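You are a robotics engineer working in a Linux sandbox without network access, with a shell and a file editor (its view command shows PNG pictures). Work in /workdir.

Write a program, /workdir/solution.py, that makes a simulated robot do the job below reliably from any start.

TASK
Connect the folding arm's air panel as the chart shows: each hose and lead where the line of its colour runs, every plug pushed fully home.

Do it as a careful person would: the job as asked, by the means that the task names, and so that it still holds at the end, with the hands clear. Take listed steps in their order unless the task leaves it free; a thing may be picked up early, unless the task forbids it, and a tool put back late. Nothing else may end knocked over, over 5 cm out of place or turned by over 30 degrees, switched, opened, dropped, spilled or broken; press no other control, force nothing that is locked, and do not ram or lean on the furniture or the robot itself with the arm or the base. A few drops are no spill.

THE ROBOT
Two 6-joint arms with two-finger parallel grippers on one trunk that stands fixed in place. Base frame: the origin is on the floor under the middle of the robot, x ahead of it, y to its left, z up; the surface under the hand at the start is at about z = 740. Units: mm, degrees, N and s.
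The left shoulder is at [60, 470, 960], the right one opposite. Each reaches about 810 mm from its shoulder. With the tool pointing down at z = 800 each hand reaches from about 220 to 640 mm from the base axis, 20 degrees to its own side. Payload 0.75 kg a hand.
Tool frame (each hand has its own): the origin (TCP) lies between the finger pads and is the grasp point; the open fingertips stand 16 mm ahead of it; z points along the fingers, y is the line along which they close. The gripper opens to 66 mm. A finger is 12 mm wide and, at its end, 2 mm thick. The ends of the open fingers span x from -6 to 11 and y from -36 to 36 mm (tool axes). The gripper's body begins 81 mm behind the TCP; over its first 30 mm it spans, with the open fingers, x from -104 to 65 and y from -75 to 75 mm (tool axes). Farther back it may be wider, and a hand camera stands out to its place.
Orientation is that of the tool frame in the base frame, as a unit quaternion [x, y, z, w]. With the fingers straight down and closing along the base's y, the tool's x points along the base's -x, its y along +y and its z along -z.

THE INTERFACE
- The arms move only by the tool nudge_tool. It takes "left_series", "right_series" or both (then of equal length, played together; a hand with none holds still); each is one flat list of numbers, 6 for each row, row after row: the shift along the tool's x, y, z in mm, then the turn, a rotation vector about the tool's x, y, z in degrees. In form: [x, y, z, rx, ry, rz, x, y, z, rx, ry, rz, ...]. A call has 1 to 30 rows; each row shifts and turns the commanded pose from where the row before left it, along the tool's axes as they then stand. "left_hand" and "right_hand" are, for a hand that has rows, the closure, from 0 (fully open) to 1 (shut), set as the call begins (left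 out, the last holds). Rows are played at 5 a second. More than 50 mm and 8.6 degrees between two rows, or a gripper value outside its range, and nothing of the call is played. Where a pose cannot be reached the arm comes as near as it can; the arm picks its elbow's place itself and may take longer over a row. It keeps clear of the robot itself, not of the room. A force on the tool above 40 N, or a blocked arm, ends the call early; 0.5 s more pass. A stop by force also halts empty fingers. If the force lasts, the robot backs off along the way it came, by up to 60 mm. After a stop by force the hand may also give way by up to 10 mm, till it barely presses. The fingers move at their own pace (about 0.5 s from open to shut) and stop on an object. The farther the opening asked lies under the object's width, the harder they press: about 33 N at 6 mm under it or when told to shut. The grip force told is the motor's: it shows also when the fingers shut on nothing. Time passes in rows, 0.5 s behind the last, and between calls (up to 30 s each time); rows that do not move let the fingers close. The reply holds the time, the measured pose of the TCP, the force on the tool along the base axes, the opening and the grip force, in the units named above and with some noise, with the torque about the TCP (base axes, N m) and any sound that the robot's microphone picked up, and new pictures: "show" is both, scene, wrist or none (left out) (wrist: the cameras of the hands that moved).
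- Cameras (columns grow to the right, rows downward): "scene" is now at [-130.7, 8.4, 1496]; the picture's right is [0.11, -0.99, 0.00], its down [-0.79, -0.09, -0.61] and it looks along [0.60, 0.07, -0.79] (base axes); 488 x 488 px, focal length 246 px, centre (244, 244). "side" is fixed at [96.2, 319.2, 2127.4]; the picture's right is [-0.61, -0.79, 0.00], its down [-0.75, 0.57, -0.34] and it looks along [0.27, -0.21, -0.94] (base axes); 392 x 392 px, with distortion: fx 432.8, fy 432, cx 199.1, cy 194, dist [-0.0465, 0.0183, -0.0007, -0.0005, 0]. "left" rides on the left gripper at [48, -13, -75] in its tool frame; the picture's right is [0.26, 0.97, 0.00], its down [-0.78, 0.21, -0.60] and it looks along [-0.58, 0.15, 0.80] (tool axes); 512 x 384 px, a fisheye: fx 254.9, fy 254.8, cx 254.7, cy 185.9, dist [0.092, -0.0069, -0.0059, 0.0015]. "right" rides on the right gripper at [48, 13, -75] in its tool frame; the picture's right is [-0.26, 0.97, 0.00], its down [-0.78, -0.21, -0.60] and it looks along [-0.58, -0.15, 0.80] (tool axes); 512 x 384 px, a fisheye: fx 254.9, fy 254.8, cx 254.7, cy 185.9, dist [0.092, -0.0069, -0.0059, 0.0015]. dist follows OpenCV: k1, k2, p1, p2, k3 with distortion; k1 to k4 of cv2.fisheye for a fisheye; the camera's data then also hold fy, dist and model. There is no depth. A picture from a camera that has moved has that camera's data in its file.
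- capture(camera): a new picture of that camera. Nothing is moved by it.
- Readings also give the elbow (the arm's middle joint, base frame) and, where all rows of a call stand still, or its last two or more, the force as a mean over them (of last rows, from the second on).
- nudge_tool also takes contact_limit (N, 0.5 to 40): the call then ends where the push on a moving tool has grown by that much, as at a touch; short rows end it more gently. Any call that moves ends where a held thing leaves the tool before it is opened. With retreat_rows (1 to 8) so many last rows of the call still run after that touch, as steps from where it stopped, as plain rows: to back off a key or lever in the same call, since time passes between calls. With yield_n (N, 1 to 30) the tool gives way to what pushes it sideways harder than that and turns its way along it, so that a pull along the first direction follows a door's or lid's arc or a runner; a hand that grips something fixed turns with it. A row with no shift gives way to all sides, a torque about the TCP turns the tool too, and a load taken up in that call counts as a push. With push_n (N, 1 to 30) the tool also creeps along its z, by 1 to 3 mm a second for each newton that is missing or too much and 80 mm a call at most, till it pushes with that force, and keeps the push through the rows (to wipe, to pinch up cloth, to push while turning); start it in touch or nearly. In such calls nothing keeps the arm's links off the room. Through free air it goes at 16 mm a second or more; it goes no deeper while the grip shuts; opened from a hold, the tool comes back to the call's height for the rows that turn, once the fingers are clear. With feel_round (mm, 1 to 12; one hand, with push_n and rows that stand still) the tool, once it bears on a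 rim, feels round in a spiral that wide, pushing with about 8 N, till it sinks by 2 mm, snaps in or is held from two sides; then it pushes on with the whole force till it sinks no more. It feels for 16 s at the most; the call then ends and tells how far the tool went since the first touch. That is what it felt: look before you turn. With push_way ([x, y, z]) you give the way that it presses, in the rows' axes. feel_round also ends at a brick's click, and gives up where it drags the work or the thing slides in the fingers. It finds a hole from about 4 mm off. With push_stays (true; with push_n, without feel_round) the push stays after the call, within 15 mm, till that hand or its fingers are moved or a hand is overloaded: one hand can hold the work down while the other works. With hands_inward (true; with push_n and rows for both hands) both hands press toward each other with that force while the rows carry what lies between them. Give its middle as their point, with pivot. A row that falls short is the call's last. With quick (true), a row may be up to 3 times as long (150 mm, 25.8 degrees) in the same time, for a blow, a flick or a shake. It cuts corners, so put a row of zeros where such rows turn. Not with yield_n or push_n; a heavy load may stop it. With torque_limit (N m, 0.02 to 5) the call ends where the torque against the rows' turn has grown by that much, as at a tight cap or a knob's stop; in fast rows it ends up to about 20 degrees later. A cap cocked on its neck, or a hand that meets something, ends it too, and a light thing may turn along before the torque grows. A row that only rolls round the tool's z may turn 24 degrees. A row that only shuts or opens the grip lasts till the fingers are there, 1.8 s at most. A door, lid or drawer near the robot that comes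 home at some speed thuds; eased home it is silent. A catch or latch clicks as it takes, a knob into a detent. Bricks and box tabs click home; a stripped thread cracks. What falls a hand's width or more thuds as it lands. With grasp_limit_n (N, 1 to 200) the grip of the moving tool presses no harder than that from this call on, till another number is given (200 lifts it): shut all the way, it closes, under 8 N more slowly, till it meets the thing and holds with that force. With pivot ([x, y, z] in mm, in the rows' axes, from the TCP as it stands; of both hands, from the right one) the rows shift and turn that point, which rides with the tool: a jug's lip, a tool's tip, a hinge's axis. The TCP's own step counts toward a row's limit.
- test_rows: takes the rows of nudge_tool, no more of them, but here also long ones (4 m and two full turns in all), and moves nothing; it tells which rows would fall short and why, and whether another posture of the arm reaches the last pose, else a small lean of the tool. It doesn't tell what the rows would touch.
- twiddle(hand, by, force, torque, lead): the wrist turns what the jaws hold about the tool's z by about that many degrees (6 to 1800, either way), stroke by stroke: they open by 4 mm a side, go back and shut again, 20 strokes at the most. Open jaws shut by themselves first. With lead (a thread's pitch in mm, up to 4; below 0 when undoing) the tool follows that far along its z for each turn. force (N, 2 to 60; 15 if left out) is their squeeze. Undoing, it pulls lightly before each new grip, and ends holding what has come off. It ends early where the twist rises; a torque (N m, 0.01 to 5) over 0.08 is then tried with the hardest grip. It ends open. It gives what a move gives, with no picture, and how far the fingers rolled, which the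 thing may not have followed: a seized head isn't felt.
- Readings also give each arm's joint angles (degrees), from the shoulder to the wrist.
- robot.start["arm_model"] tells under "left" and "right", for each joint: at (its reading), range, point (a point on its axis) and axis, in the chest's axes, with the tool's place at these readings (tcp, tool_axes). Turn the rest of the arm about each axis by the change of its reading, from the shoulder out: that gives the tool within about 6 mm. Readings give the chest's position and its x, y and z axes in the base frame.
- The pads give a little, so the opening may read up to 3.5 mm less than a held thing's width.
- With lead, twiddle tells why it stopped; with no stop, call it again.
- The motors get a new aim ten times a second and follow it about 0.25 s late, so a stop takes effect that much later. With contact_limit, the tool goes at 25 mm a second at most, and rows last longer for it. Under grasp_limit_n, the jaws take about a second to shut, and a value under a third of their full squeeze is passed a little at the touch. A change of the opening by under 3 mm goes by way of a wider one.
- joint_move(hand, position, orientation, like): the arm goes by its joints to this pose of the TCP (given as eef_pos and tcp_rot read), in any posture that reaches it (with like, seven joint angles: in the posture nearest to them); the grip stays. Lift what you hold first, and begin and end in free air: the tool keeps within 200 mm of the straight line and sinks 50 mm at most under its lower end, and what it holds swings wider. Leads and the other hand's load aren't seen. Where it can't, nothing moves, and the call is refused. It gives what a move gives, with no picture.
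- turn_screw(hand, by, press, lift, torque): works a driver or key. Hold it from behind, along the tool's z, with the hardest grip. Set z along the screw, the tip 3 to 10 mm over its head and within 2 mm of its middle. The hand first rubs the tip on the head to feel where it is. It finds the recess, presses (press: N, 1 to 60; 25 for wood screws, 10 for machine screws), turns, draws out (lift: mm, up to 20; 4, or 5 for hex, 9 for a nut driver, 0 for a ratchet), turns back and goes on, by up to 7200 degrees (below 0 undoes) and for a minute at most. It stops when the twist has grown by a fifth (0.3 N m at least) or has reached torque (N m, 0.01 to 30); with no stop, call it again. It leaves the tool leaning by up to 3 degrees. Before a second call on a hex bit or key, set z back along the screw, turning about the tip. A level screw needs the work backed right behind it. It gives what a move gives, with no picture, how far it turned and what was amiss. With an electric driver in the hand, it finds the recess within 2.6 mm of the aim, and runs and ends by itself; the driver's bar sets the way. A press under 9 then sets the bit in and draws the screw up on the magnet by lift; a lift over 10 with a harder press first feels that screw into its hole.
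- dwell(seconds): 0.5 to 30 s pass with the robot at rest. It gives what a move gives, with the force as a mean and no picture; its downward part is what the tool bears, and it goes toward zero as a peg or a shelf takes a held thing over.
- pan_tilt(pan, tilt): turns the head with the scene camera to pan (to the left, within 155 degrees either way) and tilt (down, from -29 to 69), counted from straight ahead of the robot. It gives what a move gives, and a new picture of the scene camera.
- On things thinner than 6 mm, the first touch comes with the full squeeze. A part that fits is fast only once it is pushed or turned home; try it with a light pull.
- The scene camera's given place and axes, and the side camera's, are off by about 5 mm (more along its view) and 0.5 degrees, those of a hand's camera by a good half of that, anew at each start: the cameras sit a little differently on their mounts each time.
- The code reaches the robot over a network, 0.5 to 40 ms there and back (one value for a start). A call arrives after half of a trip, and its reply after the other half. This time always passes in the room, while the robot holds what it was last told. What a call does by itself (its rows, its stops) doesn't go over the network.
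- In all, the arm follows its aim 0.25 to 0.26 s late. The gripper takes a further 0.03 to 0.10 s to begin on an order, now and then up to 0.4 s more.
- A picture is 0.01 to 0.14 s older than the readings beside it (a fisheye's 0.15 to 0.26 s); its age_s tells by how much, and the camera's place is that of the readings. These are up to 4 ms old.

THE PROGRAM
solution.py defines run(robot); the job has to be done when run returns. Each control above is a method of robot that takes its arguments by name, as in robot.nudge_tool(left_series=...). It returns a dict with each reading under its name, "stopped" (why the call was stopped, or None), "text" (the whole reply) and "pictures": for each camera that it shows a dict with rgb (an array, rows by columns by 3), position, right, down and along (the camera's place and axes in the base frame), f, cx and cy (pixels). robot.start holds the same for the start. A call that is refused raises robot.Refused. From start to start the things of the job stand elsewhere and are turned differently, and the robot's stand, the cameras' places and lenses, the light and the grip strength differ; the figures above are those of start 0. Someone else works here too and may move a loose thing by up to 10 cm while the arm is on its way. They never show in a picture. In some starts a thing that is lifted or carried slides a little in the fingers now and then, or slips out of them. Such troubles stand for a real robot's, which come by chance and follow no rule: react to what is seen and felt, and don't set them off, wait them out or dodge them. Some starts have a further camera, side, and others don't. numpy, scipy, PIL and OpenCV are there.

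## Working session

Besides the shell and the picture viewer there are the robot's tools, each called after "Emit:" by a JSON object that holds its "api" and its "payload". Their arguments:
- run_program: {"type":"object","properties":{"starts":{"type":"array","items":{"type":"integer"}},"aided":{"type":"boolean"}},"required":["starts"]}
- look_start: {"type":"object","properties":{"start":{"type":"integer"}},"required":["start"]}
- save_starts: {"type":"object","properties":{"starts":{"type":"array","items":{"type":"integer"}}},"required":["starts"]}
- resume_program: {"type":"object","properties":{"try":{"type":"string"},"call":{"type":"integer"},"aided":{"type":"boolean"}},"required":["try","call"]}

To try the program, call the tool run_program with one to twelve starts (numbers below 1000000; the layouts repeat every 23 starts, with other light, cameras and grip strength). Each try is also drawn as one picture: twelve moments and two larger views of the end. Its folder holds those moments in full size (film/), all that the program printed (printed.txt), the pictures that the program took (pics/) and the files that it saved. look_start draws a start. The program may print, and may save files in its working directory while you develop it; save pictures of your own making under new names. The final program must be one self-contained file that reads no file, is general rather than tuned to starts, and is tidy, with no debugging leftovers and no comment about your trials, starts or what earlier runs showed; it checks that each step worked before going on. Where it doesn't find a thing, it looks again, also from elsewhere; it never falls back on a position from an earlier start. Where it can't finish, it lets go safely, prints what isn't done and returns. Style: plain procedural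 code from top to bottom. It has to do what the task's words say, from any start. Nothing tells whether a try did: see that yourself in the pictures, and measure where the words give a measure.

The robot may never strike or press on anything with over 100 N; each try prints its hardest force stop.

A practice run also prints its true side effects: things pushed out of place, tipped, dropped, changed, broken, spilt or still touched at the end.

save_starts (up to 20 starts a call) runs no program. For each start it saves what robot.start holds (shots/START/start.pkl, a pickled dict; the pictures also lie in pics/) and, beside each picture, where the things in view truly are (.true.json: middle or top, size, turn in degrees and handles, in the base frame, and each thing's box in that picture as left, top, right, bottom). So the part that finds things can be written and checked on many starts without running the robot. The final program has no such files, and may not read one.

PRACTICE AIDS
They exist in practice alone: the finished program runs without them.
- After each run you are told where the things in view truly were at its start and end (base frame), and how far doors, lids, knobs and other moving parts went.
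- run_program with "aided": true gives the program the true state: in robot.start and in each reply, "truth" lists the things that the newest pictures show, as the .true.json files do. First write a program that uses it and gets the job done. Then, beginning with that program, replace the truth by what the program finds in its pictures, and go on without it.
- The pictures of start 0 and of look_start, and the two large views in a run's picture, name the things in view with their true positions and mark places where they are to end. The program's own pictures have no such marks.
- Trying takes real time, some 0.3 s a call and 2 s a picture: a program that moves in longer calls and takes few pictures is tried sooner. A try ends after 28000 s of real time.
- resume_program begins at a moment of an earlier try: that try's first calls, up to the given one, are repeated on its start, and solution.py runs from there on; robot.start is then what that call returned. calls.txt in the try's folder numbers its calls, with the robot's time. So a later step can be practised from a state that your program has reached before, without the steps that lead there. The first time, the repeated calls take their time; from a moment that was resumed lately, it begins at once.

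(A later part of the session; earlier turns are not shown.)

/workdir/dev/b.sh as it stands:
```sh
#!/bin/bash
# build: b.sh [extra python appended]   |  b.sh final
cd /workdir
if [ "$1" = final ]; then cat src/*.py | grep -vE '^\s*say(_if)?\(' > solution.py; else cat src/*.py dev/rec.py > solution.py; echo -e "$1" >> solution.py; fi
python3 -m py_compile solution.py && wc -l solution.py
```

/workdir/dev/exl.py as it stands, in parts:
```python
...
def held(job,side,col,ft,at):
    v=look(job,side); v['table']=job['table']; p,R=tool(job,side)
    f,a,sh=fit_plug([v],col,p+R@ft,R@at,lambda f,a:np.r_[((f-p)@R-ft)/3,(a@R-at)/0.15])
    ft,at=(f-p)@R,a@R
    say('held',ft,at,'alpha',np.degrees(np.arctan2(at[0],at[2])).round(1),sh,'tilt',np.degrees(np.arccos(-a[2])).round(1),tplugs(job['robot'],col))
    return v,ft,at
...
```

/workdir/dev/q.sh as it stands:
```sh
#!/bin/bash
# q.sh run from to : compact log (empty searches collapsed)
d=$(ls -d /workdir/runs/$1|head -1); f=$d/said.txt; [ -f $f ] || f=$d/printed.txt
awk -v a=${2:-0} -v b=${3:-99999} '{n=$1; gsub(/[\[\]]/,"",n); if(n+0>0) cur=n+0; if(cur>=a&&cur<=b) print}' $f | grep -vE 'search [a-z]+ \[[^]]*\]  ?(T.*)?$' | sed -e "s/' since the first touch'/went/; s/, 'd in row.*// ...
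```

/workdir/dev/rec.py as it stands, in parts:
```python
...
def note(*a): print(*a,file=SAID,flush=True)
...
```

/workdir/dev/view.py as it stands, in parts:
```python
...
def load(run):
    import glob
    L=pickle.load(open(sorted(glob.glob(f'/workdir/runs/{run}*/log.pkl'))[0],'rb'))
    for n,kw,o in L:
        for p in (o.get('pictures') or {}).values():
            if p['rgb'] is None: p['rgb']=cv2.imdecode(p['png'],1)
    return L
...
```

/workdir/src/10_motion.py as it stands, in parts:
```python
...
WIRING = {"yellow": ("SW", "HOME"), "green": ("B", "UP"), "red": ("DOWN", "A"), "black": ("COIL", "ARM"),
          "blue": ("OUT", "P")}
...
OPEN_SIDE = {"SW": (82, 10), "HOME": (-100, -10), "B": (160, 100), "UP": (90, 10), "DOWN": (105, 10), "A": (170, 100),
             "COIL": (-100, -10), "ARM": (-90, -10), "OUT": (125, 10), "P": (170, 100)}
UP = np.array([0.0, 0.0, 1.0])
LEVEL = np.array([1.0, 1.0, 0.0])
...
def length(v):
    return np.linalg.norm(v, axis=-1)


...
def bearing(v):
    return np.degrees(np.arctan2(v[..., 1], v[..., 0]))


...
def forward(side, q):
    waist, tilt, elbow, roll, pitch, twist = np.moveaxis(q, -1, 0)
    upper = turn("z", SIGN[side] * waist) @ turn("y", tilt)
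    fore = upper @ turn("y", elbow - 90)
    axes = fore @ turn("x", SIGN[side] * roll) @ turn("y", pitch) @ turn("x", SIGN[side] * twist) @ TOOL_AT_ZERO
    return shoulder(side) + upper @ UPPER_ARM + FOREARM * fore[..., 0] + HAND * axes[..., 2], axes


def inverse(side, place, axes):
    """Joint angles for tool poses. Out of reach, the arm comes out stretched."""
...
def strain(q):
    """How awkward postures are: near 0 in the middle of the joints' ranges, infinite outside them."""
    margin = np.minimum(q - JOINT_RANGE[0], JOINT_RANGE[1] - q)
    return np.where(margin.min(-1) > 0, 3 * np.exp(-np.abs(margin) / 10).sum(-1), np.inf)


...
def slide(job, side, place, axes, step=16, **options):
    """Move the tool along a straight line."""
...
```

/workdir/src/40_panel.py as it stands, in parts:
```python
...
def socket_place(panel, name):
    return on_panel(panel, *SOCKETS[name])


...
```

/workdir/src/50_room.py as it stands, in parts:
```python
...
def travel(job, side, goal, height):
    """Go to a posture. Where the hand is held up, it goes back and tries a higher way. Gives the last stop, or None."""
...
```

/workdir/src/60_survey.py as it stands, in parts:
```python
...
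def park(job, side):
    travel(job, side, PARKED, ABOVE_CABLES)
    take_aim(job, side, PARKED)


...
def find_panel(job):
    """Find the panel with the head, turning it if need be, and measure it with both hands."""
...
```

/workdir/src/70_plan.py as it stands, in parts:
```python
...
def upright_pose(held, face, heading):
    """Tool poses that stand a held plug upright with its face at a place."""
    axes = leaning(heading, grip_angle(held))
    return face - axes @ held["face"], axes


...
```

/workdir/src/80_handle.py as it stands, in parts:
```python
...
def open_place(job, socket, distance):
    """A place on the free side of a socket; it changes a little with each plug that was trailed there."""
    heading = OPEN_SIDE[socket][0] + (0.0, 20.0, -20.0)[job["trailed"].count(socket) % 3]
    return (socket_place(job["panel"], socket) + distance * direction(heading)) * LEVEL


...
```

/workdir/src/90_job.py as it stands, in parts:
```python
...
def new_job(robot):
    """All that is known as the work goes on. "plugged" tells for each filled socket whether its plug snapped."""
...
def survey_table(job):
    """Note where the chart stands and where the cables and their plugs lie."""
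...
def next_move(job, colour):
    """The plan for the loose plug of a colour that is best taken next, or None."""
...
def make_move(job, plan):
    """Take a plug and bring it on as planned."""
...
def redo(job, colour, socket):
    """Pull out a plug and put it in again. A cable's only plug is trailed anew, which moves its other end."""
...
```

View /workdir/v/s.png

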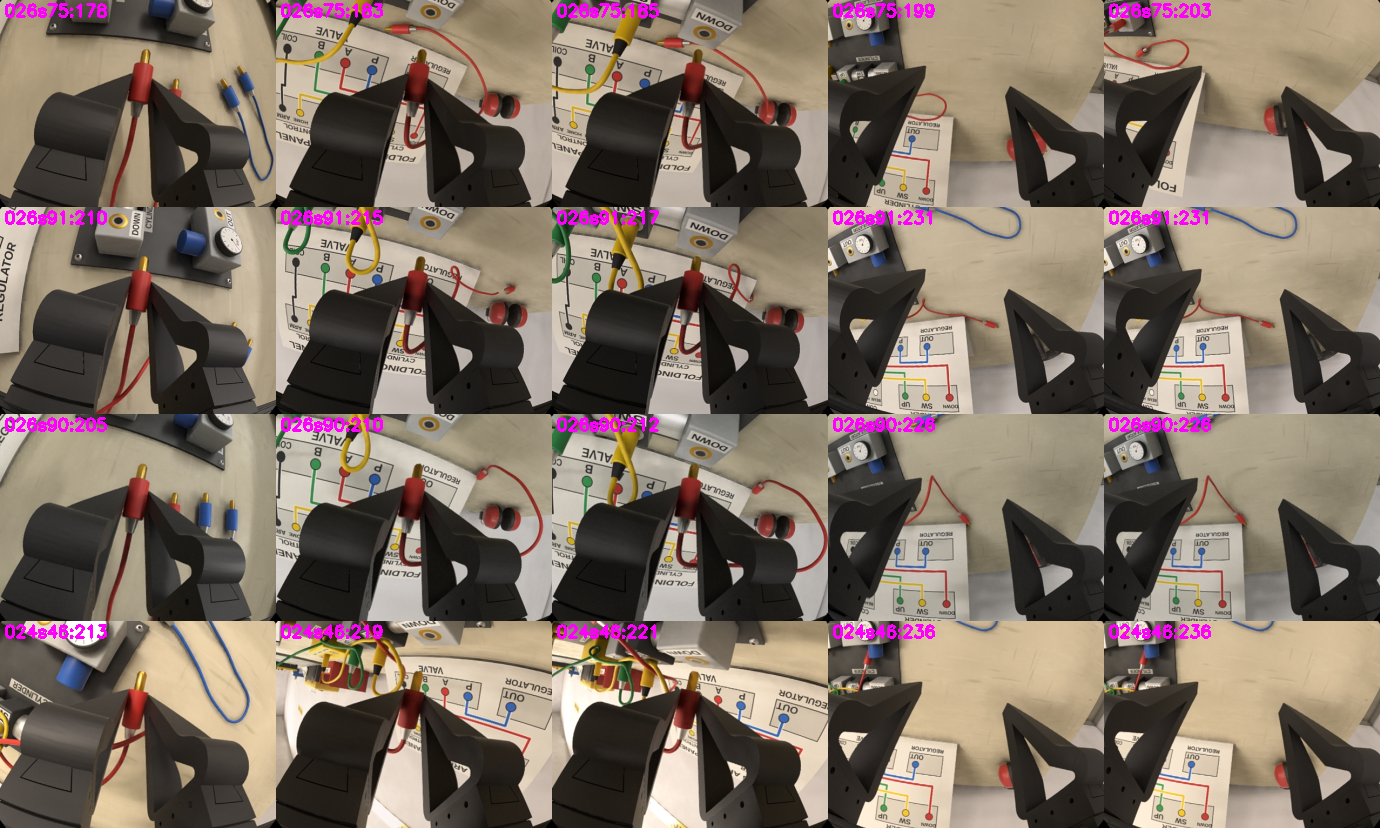

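```bash
cd /workdir/dev; cat > x6.py <<'EOF'
VAR=[0]
VARIANTS=[(230,1000,230,880),(250,1010,150,890),(240,1040,130,890)]
def trail(job, side, held, socket):
    far,top,near,bottom=VARIANTS[VAR[0]]
    places=open_place(job,socket,far)+top*UP,open_place(job,socket,near)+bottom*UP
    job["hints"][held["colour"]] = open_place(job, socket, 170)
    headings = np.arange(-180.0, 180.0, 6.0)
    high, low = (inverse(side, *upright_pose(held, p, headings)) for p in places)
    best = np.argmin(strain(high).clip(0, 99) + strain(low).clip(0, 99) + ((headings - OPEN_SIDE[socket][1]) / 20)**2)
    stop = travel(job, side, high[best], top)
    job["reading"] = job["robot"].dwell(seconds=1.5)
    return stop or slide(job, side, *forward(side, low[best]), step=22)
def result(job,col,socket,label):
    plan=next_move(job,col)
    job["robot"].capture(camera="scene")
    s=socket_place(job['panel'],socket)*LEVEL
    T=[t for t in job['robot'].truth if t['name'].startswith(col) and 'plug' in t['name'] and length((np.array(t['centre'])-s)*LEVEL)>12]
    v=np.array(T[0]['centre'])-s if T else np.zeros(3)
    note('RES',socket,label,VAR[0],'%d %d %d'%(length(v*LEVEL),(bearing(v)-OPEN_SIDE[socket][0]+180)%360-180,v[2]),'%d'%((bearing(plan['plug']['axis'])-bearing(v)+180)%360-180) if plan else 999,'%d'%plan['cost'] if plan else 99)
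def _run(robot):
    job=new_job(robot); find_panel(job); survey_table(job)
    k=int(robot.start['left_eef_pos'][0]*10+robot.start['right_eef_pos'][1]*10)
    for col in WIRING:
        socket=WIRING[col][0]; k+=1; VAR[0]=k%3
        for _ in range(4):
            plan=socket not in job['plugged'] and next_move(job,col)
            if plan: make_move(job,plan)
        if socket not in job['plugged']: continue
        result(job,col,socket,'first')
        for n in (1,2)*(col in ('yellow','green','red')):
            VAR[0]=(k+n)%3
            if socket in job['plugged']: redo(job,col,socket); result(job,col,socket,'redo')
    park(job,'left'); park(job,'right')
EOF
./b.sh "$(cat x6.py)"
```

```text
1638 solution.py
```

Emit:
{"api": "run_program", "payload": {"starts": [3,26,49,72,15,21,22,0,6,9,12,17], "aided": true}}

```text
start 3: the program ran to its end; ended at 665 s after 445 calls; force stops 0; side effects: none; picture: runs/030_start3/film.png
truly, at the start (base frame, mm): blue hose middle [399.0, 446.0, 743.0]; blue hose plug middle [398.0, 334.0, 747.0], turned -174.0 degrees; blue hose plug middle [445.0, 343.0, 747.0], turned -174.0 degrees; red hose middle [542.0, 417.0, 743.0]; red hose plug middle [501.0, 311.0, 747.0], turned -1.0 degrees; red hose plug middle [549.0, 304.0, 747.0], turned 0.0 degrees; green hose middle [434.0, -299.0, 743.0]; green hose plug middle [403.0, -191.0, 747.0], turned 8.0 degrees; green hose plug middle [451.0, -187.0, 747.0], turned 13.0 degrees; black lead middle [597.0, -323.0, 743.0]; black lead plug middle [576.0, -214.0, 746.0], turned 6.0 degrees; black lead plug middle [624.0, -215.0, 746.0], turned 14.0 degrees; yellow lead middle [674.0, 388.0, 743.0]; yellow lead plug middle [603.0, 304.0, 746.0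], turned 110.0 degrees; yellow lead plug middle [646.0, 281.0, 746.0], turned 80.0 degrees
truly, at the end (base frame, mm): blue hose middle [502.0, 216.0, 802.0]; blue hose plug middle [407.0, 314.0, 748.0], turned 50.0 degrees; blue hose plug middle [458.0, 150.0, 796.0], turned -165.0 degrees; red hose middle [643.0, 235.0, 782.0]; red hose plug middle [567.0, 343.0, 748.0], turned 45.0 degrees; red hose plug middle [580.0, 200.0, 796.0], turned -169.0 degrees; green hose middle [463.0, 27.0, 800.0]; green hose plug middle [458.0, -25.0, 796.0], turned 91.0 degrees; green hose plug middle [357.0, -9.0, 751.0], turned 148.0 degrees; black lead middle [469.0, -149.0, 777.0]; black lead plug middle [331.0, -154.0, 747.0], turned 84.0 degrees; black lead plug middle [458.0, -88.0, 798.0], turned -1.0 degrees; yellow lead middle [639.0, 226.0, 778.0]; yellow lead plug middle [593.0, 373.0, 747.0], turned 31.0 degrees; yellow lead plug middle [579.0, 143.0, 798.0], turned -173.0 degrees
real 657 sim 664.9 None

start 26: the program ran to its end; ended at 677 s after 474 calls; force stops 0; side effects: none; picture: runs/030_start26/film.png
truly, at the start (base frame, mm): blue hose middle [399.0, 446.0, 743.0]; blue hose plug middle [398.0, 334.0, 747.0], turned -174.0 degrees; blue hose plug middle [445.0, 343.0, 747.0], turned -174.0 degrees; red hose middle [542.0, 417.0, 743.0]; red hose plug middle [501.0, 311.0, 747.0], turned -1.0 degrees; red hose plug middle [549.0, 304.0, 747.0], turned 0.0 degrees; green hose middle [434.0, -299.0, 743.0]; green hose plug middle [403.0, -191.0, 747.0], turned 8.0 degrees; green hose plug middle [451.0, -187.0, 747.0], turned 13.0 degrees; black lead middle [597.0, -323.0, 743.0]; black lead plug middle [576.0, -214.0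, 746.0], turned 6.0 degrees; black lead plug middle [624.0, -215.0, 746.0], turned 14.0 degrees; yellow lead middle [674.0, 388.0, 743.0]; yellow lead plug middle [603.0, 304.0, 746.0], turned 110.0 degrees; yellow lead plug middle [646.0, 281.0, 746.0], turned 80.0 degrees
truly, at the end (base frame, mm): blue hose middle [499.0, 210.0, 786.0]; blue hose plug middle [418.0, 329.0, 748.0], turned 39.0 degrees; blue hose plug middle [457.0, 150.0, 797.0], turned -174.0 degrees; red hose middle [626.0, 276.0, 778.0]; red hose plug middle [563.0, 417.0, 748.0], turned 24.0 degrees; red hose plug middle [579.0, 200.0, 796.0], turned 179.0 degrees; green hose middle [442.0, -5.0, 777.0]; green hose plug middle [458.0, -24.0, 797.0], turned 73.0 degrees; green hose plug middle [396.0, 129.0, 747.0], turned -158.0 degrees; black lead middle [434.0, -157.0, 778.0]; black lead plug middle [287.0, -141.0, 747.0], turned 74.0 degrees; black lead plug middle [459.0, -88.0, 798.0], turned 1.0 degrees; yellow lead middle [648.0, 193.0, 778.0]; yellow lead plug middle [589.0, 320.0, 747.0], turned 41.0 degrees; yellow lead plug middle [580.0, 143.0, 798.0], turned -168.0 degrees
real 678 sim 677.5 None

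start 49: the program ran to its end; ended at 694 s after 480 calls; force stops 0; side effects: none; picture: runs/030_start49/film.png
truly, at the start (base frame, mm): blue hose middle [399.0, 446.0, 743.0]; blue hose plug middle [398.0, 334.0, 747.0], turned -174.0 degrees; blue hose plug middle [445.0, 343.0, 747.0], turned -174.0 degrees; red hose middle [542.0, 417.0, 743.0]; red hose plug middle [501.0, 311.0, 747.0], turned -1.0 degrees; red hose plug middle [549.0, 304.0, 747.0], turned 0.0 degrees; green hose middle [434.0, -299.0, 743.0]; green hose plug middle [403.0, -191.0, 747.0], turned 8.0 degrees; green hose plug middle [451.0, -187.0, 747.0], turned 13.0 degrees; black lead middle [597.0, -323.0, 743.0]; black lead plug middle [576.0, -214.0, 746.0], turned 6.0 degrees; black lead plug middle [624.0, -215.0, 746.0], turned 14.0 degrees; yellow lead middle [674.0, 388.0, 743.0]; yellow lead plug middle [603.0, 304.0, 746.0], turned 110.0 degrees; yellow lead plug middle [646.0, 281.0, 746.0], turned 80.0 degrees
truly, at the end (base frame, mm): blue hose middle [482.0, 214.0, 777.0]; blue hose plug middle [349.0, 258.0, 748.0], turned 79.0 degrees; blue hose plug middle [458.0, 150.0, 796.0], turned -167.0 degrees; red hose middle [630.0, 275.0, 777.0]; red hose plug middle [567.0, 416.0, 748.0], turned 28.0 degrees; red hose plug middle [579.0, 200.0, 796.0], turned -169.0 degrees; green hose middle [416.0, -7.0, 776.0]; green hose plug middle [459.0, -25.0, 799.0], turned 84.0 degrees; green hose plug middle [352.0, 122.0, 748.0], turned -155.0 degrees; black lead middle [504.0, -173.0, 781.0]; black lead plug middle [443.0, -310.0, 747.0], turned 153.0 degrees; black lead plug middle [458.0, -88.0, 799.0], turned -14.0 degrees; yellow lead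 middle [640.0, 173.0, 780.0]; yellow lead plug middle [546.0, 256.0, 747.0], turned 59.0 degrees; yellow lead plug middle [580.0, 143.0, 798.0], turned -180.0 degrees
real 719 sim 694.4 None

start 72: the program ran to its end; ended at 644 s after 431 calls; force stops 0; side effects: none; picture: runs/030_start72/film.png
truly, at the start (base frame, mm): blue hose middle [399.0, 446.0, 743.0]; blue hose plug middle [397.0, 334.0, 747.0], turned -174.0 degrees; blue hose plug middle [444.0, 343.0, 747.0], turned -174.0 degrees; red hose middle [542.0, 417.0, 743.0]; red hose plug middle [501.0, 312.0, 747.0], turned -1.0 degrees; red hose plug middle [549.0, 304.0, 747.0], turned 0.0 degrees; green hose middle [434.0, -299.0, 743.0]; green hose plug middle [403.0, -190.0, 747.0], turned 8.0 degrees; green hose plug middle [451.0, -187.0, 747.0], turned 13.0 degrees; black lead middle [597.0, -322.0, 743.0]; black lead plug middle [576.0, -214.0, 746.0], turned 7.0 degrees; black lead plug middle [624.0, -215.0, 746.0], turned 14.0 degrees; yellow lead middle [674.0, 389.0, 743.0]; yellow lead plug middle [603.0, 304.0, 746.0], turned 110.0 degrees; yellow lead plug middle [645.0, 282.0, 746.0], turned 80.0 degrees
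truly, at the end (base frame, mm): blue hose middle [470.0, 209.0, 779.0]; blue hose plug middle [335.0, 193.0, 748.0], turned 109.0 degrees; blue hose plug middle [458.0, 150.0, 796.0], turned -173.0 degrees; red hose middle [649.0, 227.0, 782.0]; red hose plug middle [594.0, 345.0, 748.0], turned 36.0 degrees; red hose plug middle [579.0, 200.0, 796.0], turned 176.0 degrees; green hose middle [402.0, -16.0, 775.0]; green hose plug middle [458.0, -24.0, 796.0], turned 87.0 degrees; green hose plug middle [273.0, 69.0, 748.0], turned -115.0 degrees; black lead middle [452.0, -149.0, 775.0]; black lead plug middle [310.0, -130.0, 747.0], turned 73.0 degrees; black lead plug middle [459.0, -88.0, 798.0], turned -4.0 degrees; yellow lead middle [644.0, 201.0, 779.0]; yellow lead plug middle [585.0, 327.0, 747.0], turned 36.0 degrees; yellow lead plug middle [580.0, 143.0, 799.0], turned -176.0 degrees
real 677 sim 643.6 None

start 15: the program ran to its end; ended at 642 s after 444 calls; force stops 0; side effects: none; picture: runs/030_start15/film.png
truly, at the start (base frame, mm): blue hose middle [446.0, 332.0, 743.0]; blue hose plug middle [391.0, 234.0, 747.0], turned 157.0 degrees; blue hose plug middle [437.0, 220.0, 747.0], turned 158.0 degrees; red hose middle [534.0, 366.0, 743.0]; red hose plug middle [493.0, 261.0, 747.0], turned 6.0 degrees; red hose plug middle [540.0, 253.0, 747.0], turned 1.0 degrees; green hose middle [334.0, -360.0, 743.0]; green hose plug middle [271.0, -267.0, 747.0], turned 25.0 degrees; green hose plug middle [316.0, -249.0, 747.0], turned 31.0 degrees; black lead middle [600.0, -438.0, 743.0]; black lead plug middle [554.0, -337.0, 746.0], turned 20.0 degrees; black lead plug middle [601.0, -327.0, 746.0], turned 28.0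 degrees; yellow lead middle [580.0, 298.0, 744.0]; yellow lead plug middle [600.0, 189.0, 746.0], turned -157.0 degrees; yellow lead plug middle [644.0, 208.0, 746.0], turned -158.0 degrees
truly, at the end (base frame, mm): blue hose middle [445.0, 115.0, 776.0]; blue hose plug middle [293.0, 117.0, 748.0], turned 97.0 degrees; blue hose plug middle [458.0, 50.0, 796.0], turned -176.0 degrees; red hose middle [644.0, 143.0, 780.0]; red hose plug middle [585.0, 264.0, 748.0], turned 35.0 degrees; red hose plug middle [579.0, 100.0, 796.0], turned -171.0 degrees; green hose middle [419.0, -89.0, 774.0]; green hose plug middle [458.0, -124.0, 796.0], turned 92.0 degrees; green hose plug middle [399.0, 56.0, 747.0], turned -170.0 degrees; black lead middle [453.0, -250.0, 779.0]; black lead plug middle [318.0, -220.0, 747.0], turned 64.0 degrees; black lead plug middle [458.0, -188.0, 799.0], turned -16.0 degrees; yellow lead middle [640.0, 113.0, 777.0]; yellow lead plug middle [559.0, 194.0, 747.0], turned 105.0 degrees; yellow lead plug middle [579.0, 43.0, 798.0], turned 170.0 degrees
real 698 sim 642.5 None

start 21: the program ran to its end; ended at 788 s after 573 calls; force stops 0; side effects: none; picture: runs/030_start21/film.png
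truly, at the start (base frame, mm): blue hose middle [399.0, 318.0, 743.0]; blue hose plug middle [390.0, 205.0, 747.0], turned -178.0 degrees; blue hose plug middle [438.0, 212.0, 747.0], turned -177.0 degrees; red hose middle [496.0, 339.0, 743.0]; red hose plug middle [482.0, 227.0, 747.0], turned 12.0 degrees; red hose plug middle [529.0, 231.0, 747.0], turned 14.0 degrees; green hose middle [295.0, -332.0, 743.0]; green hose plug middle [280.0, -220.0, 747.0], turned -1.0 degrees; green hose plug middle [328.0, -224.0, 747.0], turned 5.0 degrees; black lead middle [577.0, -405.0, 743.0]; black lead plug middle [542.0, -300.0, 746.0], turned 14.0 degrees; black lead plug middle [589.0, -295.0, 746.0], turned 22.0 degrees; yellow lead middle [585.0, 300.0, 743.0]; yellow lead plug middle [580.0, 190.0, 746.0], turned 147.0 degrees; yellow lead plug middle [627.0, 198.0, 746.0], turned 117.0 degrees; chart middle [755.0, 33.0, 873.0], turned -90.0 degrees
truly, at the end (base frame, mm): blue hose middle [448.0, 114.0, 774.0]; blue hose plug middle [297.0, 124.0, 748.0], turned 93.0 degrees; blue hose plug middle [458.0, 50.0, 796.0], turned -175.0 degrees; red hose middle [623.0, 182.0, 787.0]; red hose plug middle [566.0, 329.0, 748.0], turned 27.0 degrees; red hose plug middle [579.0, 100.0, 796.0], turned 175.0 degrees; green hose middle [382.0, -81.0, 775.0]; green hose plug middle [458.0, -124.0, 796.0], turned 120.0 degrees; green hose plug middle [251.0, 27.0, 748.0], turned -123.0 degrees; black lead middle [448.0, -253.0, 779.0]; black lead plug middle [311.0, -227.0, 747.0], turned 67.0 degrees; black lead plug middle [458.0, -188.0, 798.0], turned -1.0 degrees; yellow lead middle [652.0, 112.0, 816.0]; yellow lead plug middle [598.0, 229.0, 749.0], turned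 175.0 degrees; yellow lead plug middle [579.0, 43.0, 799.0], turned -177.0 degrees
real 786 sim 788.1 None

start 22: the program ran to its end; ended at 655 s after 454 calls; force stops 0; side effects: none; picture: runs/030_start22/film.png
truly, at the start (base frame, mm): blue hose middle [455.0, 315.0, 743.0]; blue hose plug middle [378.0, 232.0, 747.0], turned 143.0 degrees; blue hose plug middle [419.0, 208.0, 747.0], turned 144.0 degrees; red hose middle [572.0, 290.0, 744.0]; red hose plug middle [493.0, 210.0, 747.0], turned 146.0 degrees; red hose plug middle [534.0, 184.0, 747.0], turned 143.0 degrees; green hose middle [323.0, -289.0, 743.0]; green hose plug middle [300.0, -178.0, 747.0], turned 3.0 degrees; green hose plug middle [348.0, -179.0, 747.0], turned 9.0 degrees; black lead middle [697.0, -380.0, 743.0]; black lead plug middle [628.0, -294.0, 746.0], turned 34.0 degrees; black lead plug middle [671.0, -273.0, 746.0], turned 42.0 degrees; yellow lead middle [636.0, 350.0, 743.0]; yellow lead plug middle [592.0, 249.0, 746.0], turned 122.0 degrees; yellow lead plug middle [639.0, 239.0, 746.0], turned 99.0 degrees
truly, at the end (base frame, mm): blue hose middle [503.0, 122.0, 785.0]; blue hose plug middle [437.0, 261.0, 748.0], turned 30.0 degrees; blue hose plug middle [458.0, 50.0, 796.0], turned -168.0 degrees; red hose middle [620.0, 167.0, 775.0]; red hose plug middle [628.0, 312.0, 747.0], turned -176.0 degrees; red hose plug middle [580.0, 100.0, 796.0], turned -4.0 degrees; green hose middle [397.0, -92.0, 773.0]; green hose plug middle [458.0, -124.0, 796.0], turned 93.0 degrees; green hose plug middle [279.0, 13.0, 748.0], turned -116.0 degrees; black lead middle [457.0, -248.0, 777.0]; black lead plug middle [321.0, -227.0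, 747.0], turned 71.0 degrees; black lead plug middle [457.0, -188.0, 799.0], turned -17.0 degrees; yellow lead middle [649.0, 118.0, 780.0]; yellow lead plug middle [645.0, 275.0, 746.0], turned 1.0 degrees; yellow lead plug middle [581.0, 43.0, 799.0], turned 169.0 degrees
real 686 sim 655.2 None

start 0: the program ran to its end; ended at 677 s after 462 calls; force stops 0; side effects: none; picture: runs/030_start0/film.png
truly, at the start (base frame, mm): blue hose middle [403.0, 392.0, 743.0]; blue hose plug middle [339.0, 300.0, 747.0], turned 150.0 degrees; blue hose plug middle [383.0, 281.0, 747.0], turned 149.0 degrees; red hose middle [471.0, 469.0, 746.0]; red hose plug middle [476.0, 354.0, 747.0], turned -168.0 degrees; red hose plug middle [517.0, 370.0, 747.0], turned -170.0 degrees; green hose middle [297.0, -237.0, 743.0]; green hose plug middle [342.0, -133.0, 747.0], turned -32.0 degrees; green hose plug middle [381.0, -162.0, 747.0], turned -27.0 degrees; black lead middle [647.0, -289.0, 743.0]; black lead plug middle [594.0, -192.0, 746.0], turned 24.0 degrees; black lead plug middle [640.0, -179.0, 746.0], turned 32.0 degrees; yellow lead middle [550.0, 445.0, 745.0]; yellow lead plug middle [591.0, 344.0, 746.0], turned 34.0 degrees; yellow lead plug middle [633.0, 370.0, 746.0], turned 35.0 degrees
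truly, at the end (base frame, mm): blue hose middle [496.0, 288.0, 777.0]; blue hose plug middle [426.0, 432.0, 748.0], turned 25.0 degrees; blue hose plug middle [458.0, 200.0, 797.0], turned -174.0 degrees; red hose middle [590.0, 254.0, 775.0]; red hose plug middle [579.0, 250.0, 796.0], turned 141.0 degrees; red hose plug middle [521.0, 388.0, 748.0], turned -155.0 degrees; green hose middle [412.0, 101.0, 774.0]; green hose plug middle [458.0, 25.0, 796.0], turned 101.0 degrees; green hose plug middle [356.0, 259.0, 748.0], turned -151.0 degrees; black lead middle [457.0, -96.0, 778.0]; black lead plug middle [331.0, -47.0, 747.0], turned 61.0 degrees; black lead plug middle [459.0, -39.0, 799.0], turned 5.0 degrees; yellow lead middle [598.0, 302.0, 775.0]; yellow lead plug middle [504.0, 437.0, 747.0], turned 43.0 degrees; yellow lead plug middle [580.0, 193.0, 798.0], turned -164.0 degrees
real 707 sim 676.9 None

start 6: the program ran to its end; ended at 714 s after 486 calls; force stops 0; side effects: none; picture: runs/030_start6/film.png
truly, at the start (base frame, mm): blue hose middle [305.0, 378.0, 743.0]; blue hose plug middle [345.0, 272.0, 747.0], turned -153.0 degrees; blue hose plug middle [385.0, 298.0, 747.0], turned -152.0 degrees; red hose middle [515.0, 416.0, 743.0]; red hose plug middle [476.0, 310.0, 747.0], turned -1.0 degrees; red hose plug middle [523.0, 303.0, 747.0], turned 1.0 degrees; green hose middle [430.0, -358.0, 744.0]; green hose plug middle [387.0, -253.0, 747.0], turned 15.0 degrees; green hose plug middle [430.0, -247.0, 748.0], turned -119.0 degrees; black lead middle [476.0, -338.0, 744.0]; black lead plug middle [533.0, -236.0, 746.0], turned -38.0 degrees; black lead plug middle [554.0, -274.0, 746.0], turned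 -31.0 degrees; yellow lead middle [599.0, 455.0, 743.0]; yellow lead plug middle [566.0, 350.0, 746.0], turned 132.0 degrees; yellow lead plug middle [614.0, 346.0, 746.0], turned 103.0 degrees; chart middle [795.0, 130.0, 873.0], turned -94.0 degrees
truly, at the end (base frame, mm): blue hose middle [477.0, 240.0, 775.0]; blue hose plug middle [371.0, 361.0, 748.0], turned 43.0 degrees; blue hose plug middle [458.0, 150.0, 796.0], turned -175.0 degrees; red hose middle [623.0, 280.0, 777.0]; red hose plug middle [556.0, 422.0, 748.0], turned 25.0 degrees; red hose plug middle [579.0, 200.0, 796.0], turned 177.0 degrees; green hose middle [384.0, 44.0, 777.0]; green hose plug middle [458.0, -25.0, 796.0], turned 155.0 degrees; green hose plug middle [248.0, 149.0, 748.0], turned -122.0 degrees; black lead middle [504.0, -89.0, 786.0]; black lead plug middle [495.0, -212.0, 752.0], turned -121.0 degrees; black lead plug middle [457.0, -88.0, 799.0], turned 76.0 degrees; yellow lead middle [651.0, 157.0, 786.0]; yellow lead plug middle [588.0, 263.0, 746.0], turned 45.0 degrees; yellow lead plug middle [580.0, 143.0, 798.0], turned -180.0 degrees
real 724 sim 713.9 None

start 9: the program ran to its end; ended at 629 s after 422 calls; force stops 0; side effects: none; picture: runs/030_start9/film.png
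truly, at the start (base frame, mm): blue hose middle [381.0, 312.0, 743.0]; blue hose plug middle [318.0, 219.0, 747.0], turned 152.0 degrees; blue hose plug middle [362.0, 201.0, 747.0], turned 153.0 degrees; red hose middle [508.0, 436.0, 744.0]; red hose plug middle [472.0, 327.0, 747.0], turned 167.0 degrees; red hose plug middle [512.0, 327.0, 747.0], turned 169.0 degrees; green hose middle [402.0, -320.0, 743.0]; green hose plug middle [346.0, -223.0, 747.0], turned 22.0 degrees; green hose plug middle [392.0, -208.0, 747.0], turned 27.0 degrees; black lead middle [493.0, -334.0, 743.0]; black lead plug middle [477.0, -224.0, 746.0], turned 4.0 degrees; black lead plug middle [525.0, -228.0, 746.0], turned 12.0 degrees; yellow lead middle [572.0, 416.0, 744.0]; yellow lead plug middle [599.0, 306.0, 746.0], turned -158.0 degrees; yellow lead plug middle [633.0, 330.0, 746.0], turned -157.0 degrees
truly, at the end (base frame, mm): blue hose middle [499.0, 224.0, 795.0]; blue hose plug middle [410.0, 340.0, 748.0], turned 50.0 degrees; blue hose plug middle [458.0, 150.0, 797.0], turned -171.0 degrees; red hose middle [639.0, 242.0, 783.0]; red hose plug middle [567.0, 361.0, 748.0], turned 41.0 degrees; red hose plug middle [579.0, 200.0, 797.0], turned -176.0 degrees; green hose middle [401.0, 30.0, 774.0]; green hose plug middle [458.0, -25.0, 797.0], turned 91.0 degrees; green hose plug middle [294.0, 151.0, 748.0], turned -120.0 degrees; black lead middle [488.0, -158.0, 778.0]; black lead plug middle [377.0, -250.0, 747.0], turned 122.0 degrees; black lead plug middle [457.0, -88.0, 799.0], turned -4.0 degrees; yellow lead middle [649.0, 223.0, 779.0]; yellow lead plug middle [639.0, 380.0, 747.0], turned 12.0 degrees; yellow lead plug middle [580.0, 143.0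, 798.0], turned 176.0 degrees
real 624 sim 629.1 None

start 12: the program ran to its end; ended at 656 s after 453 calls; force stops 0; side effects: none; picture: runs/030_start12/film.png
truly, at the start (base frame, mm): blue hose middle [391.0, 341.0, 743.0]; blue hose plug middle [323.0, 251.0, 747.0], turned 149.0 degrees; blue hose plug middle [367.0, 231.0, 747.0], turned 150.0 degrees; red hose middle [506.0, 460.0, 743.0]; red hose plug middle [471.0, 353.0, 747.0], turned 1.0 degrees; red hose plug middle [518.0, 348.0, 747.0], turned 3.0 degrees; green hose middle [441.0, -333.0, 743.0]; green hose plug middle [390.0, -233.0, 747.0], turned 19.0 degrees; green hose plug middle [436.0, -221.0, 747.0], turned 24.0 degrees; black lead middle [557.0, -338.0, 743.0]; black lead plug middle [575.0, -229.0, 746.0], turned -14.0 degrees; black lead plug middle [620.0, -247.0, 746.0], turned -6.0 degrees; yellow lead middle [682.0, 445.0, 743.0]; yellow lead plug middle [604.0, 367.0, 746.0], turned 105.0 degrees; yellow lead plug middle [645.0, 341.0, 746.0], turned 75.0 degrees
truly, at the end (base frame, mm): blue hose middle [435.0, 224.0, 774.0]; blue hose plug middle [279.0, 259.0, 748.0], turned 81.0 degrees; blue hose plug middle [457.0, 150.0, 796.0], turned -164.0 degrees; red hose middle [621.0, 289.0, 778.0]; red hose plug middle [556.0, 434.0, 748.0], turned 28.0 degrees; red hose plug middle [579.0, 200.0, 797.0], turned -168.0 degrees; green hose middle [415.0, 18.0, 774.0]; green hose plug middle [458.0, -24.0, 796.0], turned 93.0 degrees; green hose plug middle [368.0, 163.0, 748.0], turned -156.0 degrees; black lead middle [494.0, -190.0, 780.0]; black lead plug middle [436.0, -339.0, 747.0], turned 161.0 degrees; black lead plug middle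 [458.0, -88.0, 798.0], turned -8.0 degrees; yellow lead middle [617.0, 222.0, 778.0]; yellow lead plug middle [530.0, 345.0, 747.0], turned 37.0 degrees; yellow lead plug middle [580.0, 143.0, 798.0], turned -167.0 degrees
real 667 sim 655.7 None

start 17: the program ran to its end; ended at 644 s after 437 calls; force stops 0; side effects: none; picture: runs/030_start17/film.png
truly, at the start (base frame, mm): blue hose middle [273.0, 335.0, 743.0]; blue hose plug middle [313.0, 229.0, 747.0], turned -153.0 degrees; blue hose plug middle [353.0, 255.0, 747.0], turned -152.0 degrees; red hose middle [522.0, 415.0, 743.0]; red hose plug middle [504.0, 304.0, 747.0], turned 10.0 degrees; red hose plug middle [552.0, 306.0, 747.0], turned 12.0 degrees; green hose middle [346.0, -214.0, 743.0]; green hose plug middle [319.0, -105.0, 747.0], turned 6.0 degrees; green hose plug middle [367.0, -103.0, 747.0], turned 11.0 degrees; black lead middle [544.0, -303.0, 743.0]; black lead plug middle [588.0, -202.0, 746.0], turned -28.0 degrees; black lead plug middle [627.0, -230.0, 746.0], turned -20.0 degrees; yellow lead middle [684.0, 415.0, 743.0]; yellow lead plug middle [654.0, 308.0, 746.0], turned 134.0 degrees; yellow lead plug middle [702.0, 305.0, 746.0], turned 104.0 degrees
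truly, at the end (base frame, mm): blue hose middle [470.0, 241.0, 781.0]; blue hose plug middle [351.0, 340.0, 748.0], turned 54.0 degrees; blue hose plug middle [458.0, 150.0, 797.0], turned -162.0 degrees; red hose middle [630.0, 268.0, 781.0]; red hose plug middle [550.0, 390.0, 748.0], turned 40.0 degrees; red hose plug middle [579.0, 200.0, 796.0], turned -167.0 degrees; green hose middle [394.0, 32.0, 776.0]; green hose plug middle [458.0, -25.0, 796.0], turned 102.0 degrees; green hose plug middle [257.0, 131.0, 748.0], turned -112.0 degrees; black lead middle [440.0, -155.0, 777.0]; black lead plug middle [294.0, -142.0, 747.0], turned 74.0 degrees; black lead plug middle [457.0, -88.0, 798.0], turned 1.0 degrees; yellow lead middle [637.0, 242.0, 778.0]; yellow lead plug middle [619.0, 406.0, 747.0], turned 11.0 degrees; yellow lead plug middle [580.0, 143.0, 799.0], turned -167.0 degrees
real 651 sim 643.8 None
```

```bash
cd /workdir; cp old/v11_final.py solution.py; cat > dev/res.sh <<'EOF'
#!/bin/bash
# res.sh run : landing of the free end: distance/bearing off the open side/plug heading off radial/plan cost (* first lay)
for s in SW B DOWN COIL OUT; do for v in 0 1 2; do echo -n "$s v$v: "; cat /workdir/runs/$1_start*/said.txt | awk -v s=$s -v v=$v '$1=="RES"&&$2==s&&$4==v{printf "%s%s/%s/%s/%s ",($3=="first"?"*":""),$5,$6,$8,$9}'; echo; done; done
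EOF
chmod +x dev/res.sh; dev/res.sh 030
```

```text
SW v0: 202/18/52/11 215/16/21/12 *172/0/-171/39 169/9/40/19 179/3/42/39 217/0/27/35 188/9/28/16 194/23/36/13 111/26/41/23 117/7/44/27 206/24/43/14 185/-1/38/22 
SW v1: *136/28/73/8 *208/1/26/15 290/-4/-47/38 245/16/27/11 *221/17/19/33 223/-1/33/36 *213/7/29/16 212/7/20/14 *214/-10/24/16 *211/-7/26/24 190/8/28/16 248/-5/22/13 
SW v2: 189/15/54/13 200/3/25/15 169/13/88/38 *231/9/21/13 231/-5/23/41 *239/-3/23/38 179/-5/28/17 *254/13/20/8 229/-5/21/14 220/-7/24/23 *257/14/19/8 *234/-5/16/16 
B v0: 243/-57/-9/10 196/-54/-4/13 187/-52/-5/21 *98/-15/89/11 202/-18/-17/6 *64/32/62/18 180/-49/-13/11 *64/22/75/24 194/-51/-12/11 279/-20/2/3 *77/50/44/24 *67/6/79/19 
B v1: 256/-47/8/4 208/-46/0/7 *255/-17/13/11 64/-1/89/19 262/-13/2/5 147/-36/-1/16 164/-45/-4/16 104/-5/13/4 177/-32/-13/5 278/-17/6/3 154/-43/-11/14 94/-29/113/20 
B v2: *263/-63/-5/16 *162/-15/35/3 186/-17/39/14 249/-18/13/4 *252/-7/2/6 227/-16/14/7 *164/-12/29/3 105/14/17/15 *164/-11/31/3 *272/-24/18/4 211/-5/0/9 241/-27/15/6 
DOWN v0: *166/7/18/4 *207/-53/-23/3 200/-4/30/7 193/-7/32/5 *232/-27/16/7 215/-27/11/7 *221/0/25/3 136/-8/38/10 *207/2/28/3 *90/0/60/14 141/-17/39/13 166/-8/32/10 
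DOWN v1: 133/0/25/5 223/-7/26/4 162/-18/37/15 *217/-16/22/4 203/0/24/6 *213/-8/18/7 213/-7/25/4 *181/8/28/3 185/-6/37/5 219/2/23/4 *214/-5/22/4 *221/-1/21/3 
DOWN v2: 150/5/5/6 240/-10/21/3 *248/-8/16/4 226/-9/20/3 223/-9/21/7 223/-11/19/7 213/-9/18/3 224/-7/17/3 208/-11/25/4 220/-6/18/3 222/-8/16/3 227/-8/18/3 
COIL v0: *141/-66/-39/1 
COIL v1: *123/-77/-29/3 *246/6/-16/1 *164/-64/-36/1 *187/-62/-33/2 *229/5/-21/3 *128/21/-18/12 
COIL v2: *166/-61/-35/1 *145/-64/-34/1 *150/-51/-32/2 *161/-63/-32/2 *178/-16/-33/2 
OUT v0: *216/-6/25/2 *211/-28/23/4 *166/-16/32/3 *135/38/34/2 *198/-20/32/2 
OUT v1: *173/32/29/2 
OUT v2: *237/-28/18/2 *207/21/23/2 *182/32/25/3 *180/-20/25/3 *149/12/31/3 *229/-10/19/2 
```

```bash
cd /workdir/dev; ./q.sh 030_start49 0 9999 150 | grep -E "plug in B|push|REDO|STANDING green|RES B|pulled|snap|pop" | sed -n '/plug in B/,/RES B redo [0-9] 1[0-9][0-9] -[0-9]* 748 -1/p' | head -60 | cut -c1-110; python3 - <<'EOF'
import pickle,glob
for d in sorted(glob.glob('/workdir/runs/030_start49')):
    L=pickle.load(open(d+'/log.pkl','rb')); last=None
    for i,(n,kw,o) in enumerate(L):
        for t in o.get('truth') or []:
            if t['name'].startswith('green') and 'plug' in t['name'] and t['tilt']<8 and t['centre'][2]<803 and t['centre'][2]!=last: last=t['centre'][2]; print(i,last,end='; ')
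EOF
```

```text
160 plug in B right cost 1.5 96.0
173 push 9 16.7 [3.1, 2.7, 6.8] 
174 push 13 12.5 [6.9, 6.0, 9.5] 
 [175] None {'heard': 'snap'}
175 push 16 7.9 [2.6, 5.7, 10.6] snap
RES B first 2 164 -11 751 31 3
184 STANDING green B right 96.0 0.8 T458,-24,796/1 T321,69,751/72
 [195] None {'heard': 'pop'}
195 pulled 40.1 [-7.7, -5.3, 1.1] pop
195 REDO green B pop 13.5
196 plug in B right cost 0.7 96.0
208 push 9 18.4 [9.2, 5.0, 6.8] 
209 push 13 16.9 [1.4, 2.2, 10.0] 
210 push 16 13.6 [2.1, 4.4, 12.8] 
 [211] None {'heard': 'snap'}
211 push 19 11.9 [0.5, -1.2, 19.5] snap
RES B redo 0 194 -51 747 -12 11
220 STANDING green B right 96.0 0.8 T458,-25,796/2 T400,167,747/90
 [231] None {'heard': 'pop'}
231 pulled 43.3 [-8.5, -5.8, 0.8] pop
231 REDO green B pop 13.5
232 plug in B right cost 0.8 96.0
245 push 9 18.2 [0.1, 0.6, 5.3] 
246 push 13 15.5 [4.5, 4.7, 9.3] 
247 push 16 13.2 [2.2, 3.7, 12.2] 
248 push 19 13.1 [-0.4, -0.5, 19.6] 
249 push 22 13.0 [4.4, 1.7, 22.1] 
250 push 25 13.0 [1.2, 1.2, 24.5] 
251 push 28 12.7 [-3.2, -0.1, 25.0] 
260 push 9 23.3 [4.2, 3.9, 6.9] 
261 push 13 17.3 [4.0, 3.2, 9.1] 
262 push 16 15.6 [2.6, 2.9, 13.2] 
263 push 19 14.1 [-1.6, -0.7, 18.2] 
264 push 22 13.8 [7.3, 5.9, 18.2] 
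265 push 25 13.5 [-1.0, 1.0, 23.1] 
266 push 28 13.3 [0.8, 1.0, 25.6] 
275 push 9 25.8 [-3.0, -0.3, 8.5] 
276 push 13 25.7 [4.5, 1.0, 15.1] 
277 push 16 25.8 [-2.1, 0.6, 13.9] 
286 push 9 23.8 [2.8, 3.6, 6.8] 
287 push 13 18.3 [6.9, 6.4, 7.9] 
288 push 16 16.0 [-2.9, -1.4, 14.5] 
289 push 19 15.4 [4.6, 4.4, 16.8] 
290 push 22 15.1 [1.5, 2.7, 18.5] 
291 push 25 14.5 [-1.4, -0.3, 23.2] 
 [292] None {'heard': 'snap'}
292 push 28 9.8 [6.7, 4.5, 26.4] snap
RES B redo 1 177 -32 748 -13 5
162 766.0; 174 801.0; 175 797.0; 176 796.0; 193 797.0; 194 798.0; 209 801.0; 210 798.0; 211 796.0; 229 797.0; 230 798.0; 246 801.0; 247 799.0; 248 798.0; 252 799.0; 253 801.0; 261 802.0; 262 801.0; 263 799.0; 265 798.0; 268 801.0; 269 802.0; 288 800.0; 289 799.0; 291 798.0; 294 799.0; 
```

```bash
cd /workdir/dev; cat ../runs/0{24,26,30}_start*/said.txt | awk '$2=="push"&&/snap/{s[$3]++} $2=="push"&&$3==28&&!/snap/{n++} END{for(k in s) printf "snap@%s:%d ",k,s[k]; print "no snap at 28:",n}'; for d in ../runs/0{24,26,30}_start*; do awk -v d=$(basename $d) '/plug in/{s=$4} /STANDING/{s="st"$4} $2=="held"{a=$10; ta=$NF} $2=="push"{z[$3]=$4} $2=="push"&&$3==28{printf "%s %s a%s z13=%s z19=%s z22=%s z28=%s %s\n",d,s,a,z[13],z[19],z[22],$4,(/snap/?"SNAP":"")}' $d/said.txt; done | cut -c1-100; sed -n '/^def press(/,/^def pull_out/p;/^def push_home/,/^def open_place/p' ../src/80_handle.py
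```

```text
snap@9:1 snap@16:191 snap@19:146 snap@22:28 snap@25:10 snap@28:1 snap@31:1 no snap at 28: 24
024_start47 UP a44.8 z13=18.7 z19=17.5 z22=17.4 z28=15.0 
024_start47 UP a34.7 z13=19.7 z19=18.0 z22=17.5 z28=14.8 
024_start47 UP a28.8 z13=16.5 z19=10.7 z22=9.0 z28=8.3 
024_start47 stUP a28.8 z13=10.9 z19=10.6 z22=7.0 z28=6.6 
024_start47 DOWN a47.1 z13=12.3 z19=3.3 z22=3.3 z28=3.4 
024_start47 DOWN a41.2 z13=19.5 z19=17.2 z22=17.1 z28=15.3 
024_start50 ARM a52.6 z13=13.3 z19=11.8 z22=11.6 z28=11.4 
026_start77 UP a49.5 z13=13.1 z19=12.3 z22=12.0 z28=3.3 
026_start77 stUP a49.5 z13=8.4 z19=7.3 z22=3.4 z28=3.3 
026_start79 UP a59.9 z13=10.2 z19=8.8 z22=8.2 z28=6.5 
026_start84 DOWN a43.1 z13=26.0 z19=23.3 z22=22.7 z28=10.4 
026_start89 B a44.5 z13=16.5 z19=14.1 z22=13.9 z28=13.1 
026_start89 B a32.3 z13=19.0 z19=17.6 z22=17.1 z28=12.8 
026_start89 B a22.5 z13=18.8 z19=12.5 z22=12.4 z28=8.3 
026_start89 B a15.4 z13=13.0 z19=11.0 z22=9.2 z28=8.7 
026_start91 P a50.3 z13=16.7 z19=16.3 z22=16.1 z28=14.8 
030_start0 DOWN a67.2 z13=11.7 z19=9.1 z22=8.6 z28=5.7 
030_start21 B a46.2 z13=15.6 z19=13.7 z22=12.7 z28=12.4 
030_start21 B a46.3 z13=19.0 z19=13.6 z22=12.2 z28=12.1 
030_start21 B a45.9 z13=15.7 z19=13.3 z22=11.8 z28=11.9 
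030_start21 B a46.3 z13=14.7 z19=13.0 z22=11.5 z28=11.6 
030_start26 B a51.0 z13=16.9 z19=15.2 z22=13.8 z28=13.8 
030_start49 B a52.4 z13=15.5 z19=13.1 z22=13.0 z28=12.7 
030_start49 B a46.8 z13=17.3 z19=14.1 z22=13.8 z28=13.3 
030_start49 B a36.2 z13=18.3 z19=15.4 z22=15.1 z28=9.8 SNAP
def press(job, side, rim=np.inf):
    """Push a plug harder and harder till it snaps home, unless the tool stays above a rim. Tells whether it snapped."""
    for force in (9, 13, 16, 19, 22, 25, 28):
        stop = bear_down(job, side, force)
        say("   push", force, "%.1f" % (tool(job, side)[0][2] - min(rim, 800)), job["reading"][side + "_contact_force"], job["heard"][-12:])
        if stop or "snap" in job["heard"] or (force > 14 and tool(job, side)[0][2] > rim):
            break
    bear_down(job, side, 0)
    return "snap" in job["heard"]


def pull_out(job, side, face):
def push_home(job, side, held, target, heading):
    """Lower an upright plug on to a place and press it in. Tells whether it snapped."""
    pin = KIND[held["colour"]]["pin"]
    place, axes = upright_pose(held, target + pin * UP, heading)
    job["heard"] = ""
    for height in (10, 6, 3, 3, 3, 3):
        slide(job, side, place + height * UP, axes, learn=True)
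        if height == 3 and length((tool(job, side)[0] - place) * LEVEL) < 1.1:
            break
    say("  dab", (tool(job, side)[0] - place) @ turn("z", heading))
    if not slide(job, side, place - 2 * UP, axes, step=3):
        press(job, side, place[2] - 0.35 * pin)
    return "snap" in job["heard"]


def open_place(job, socket, distance):
```

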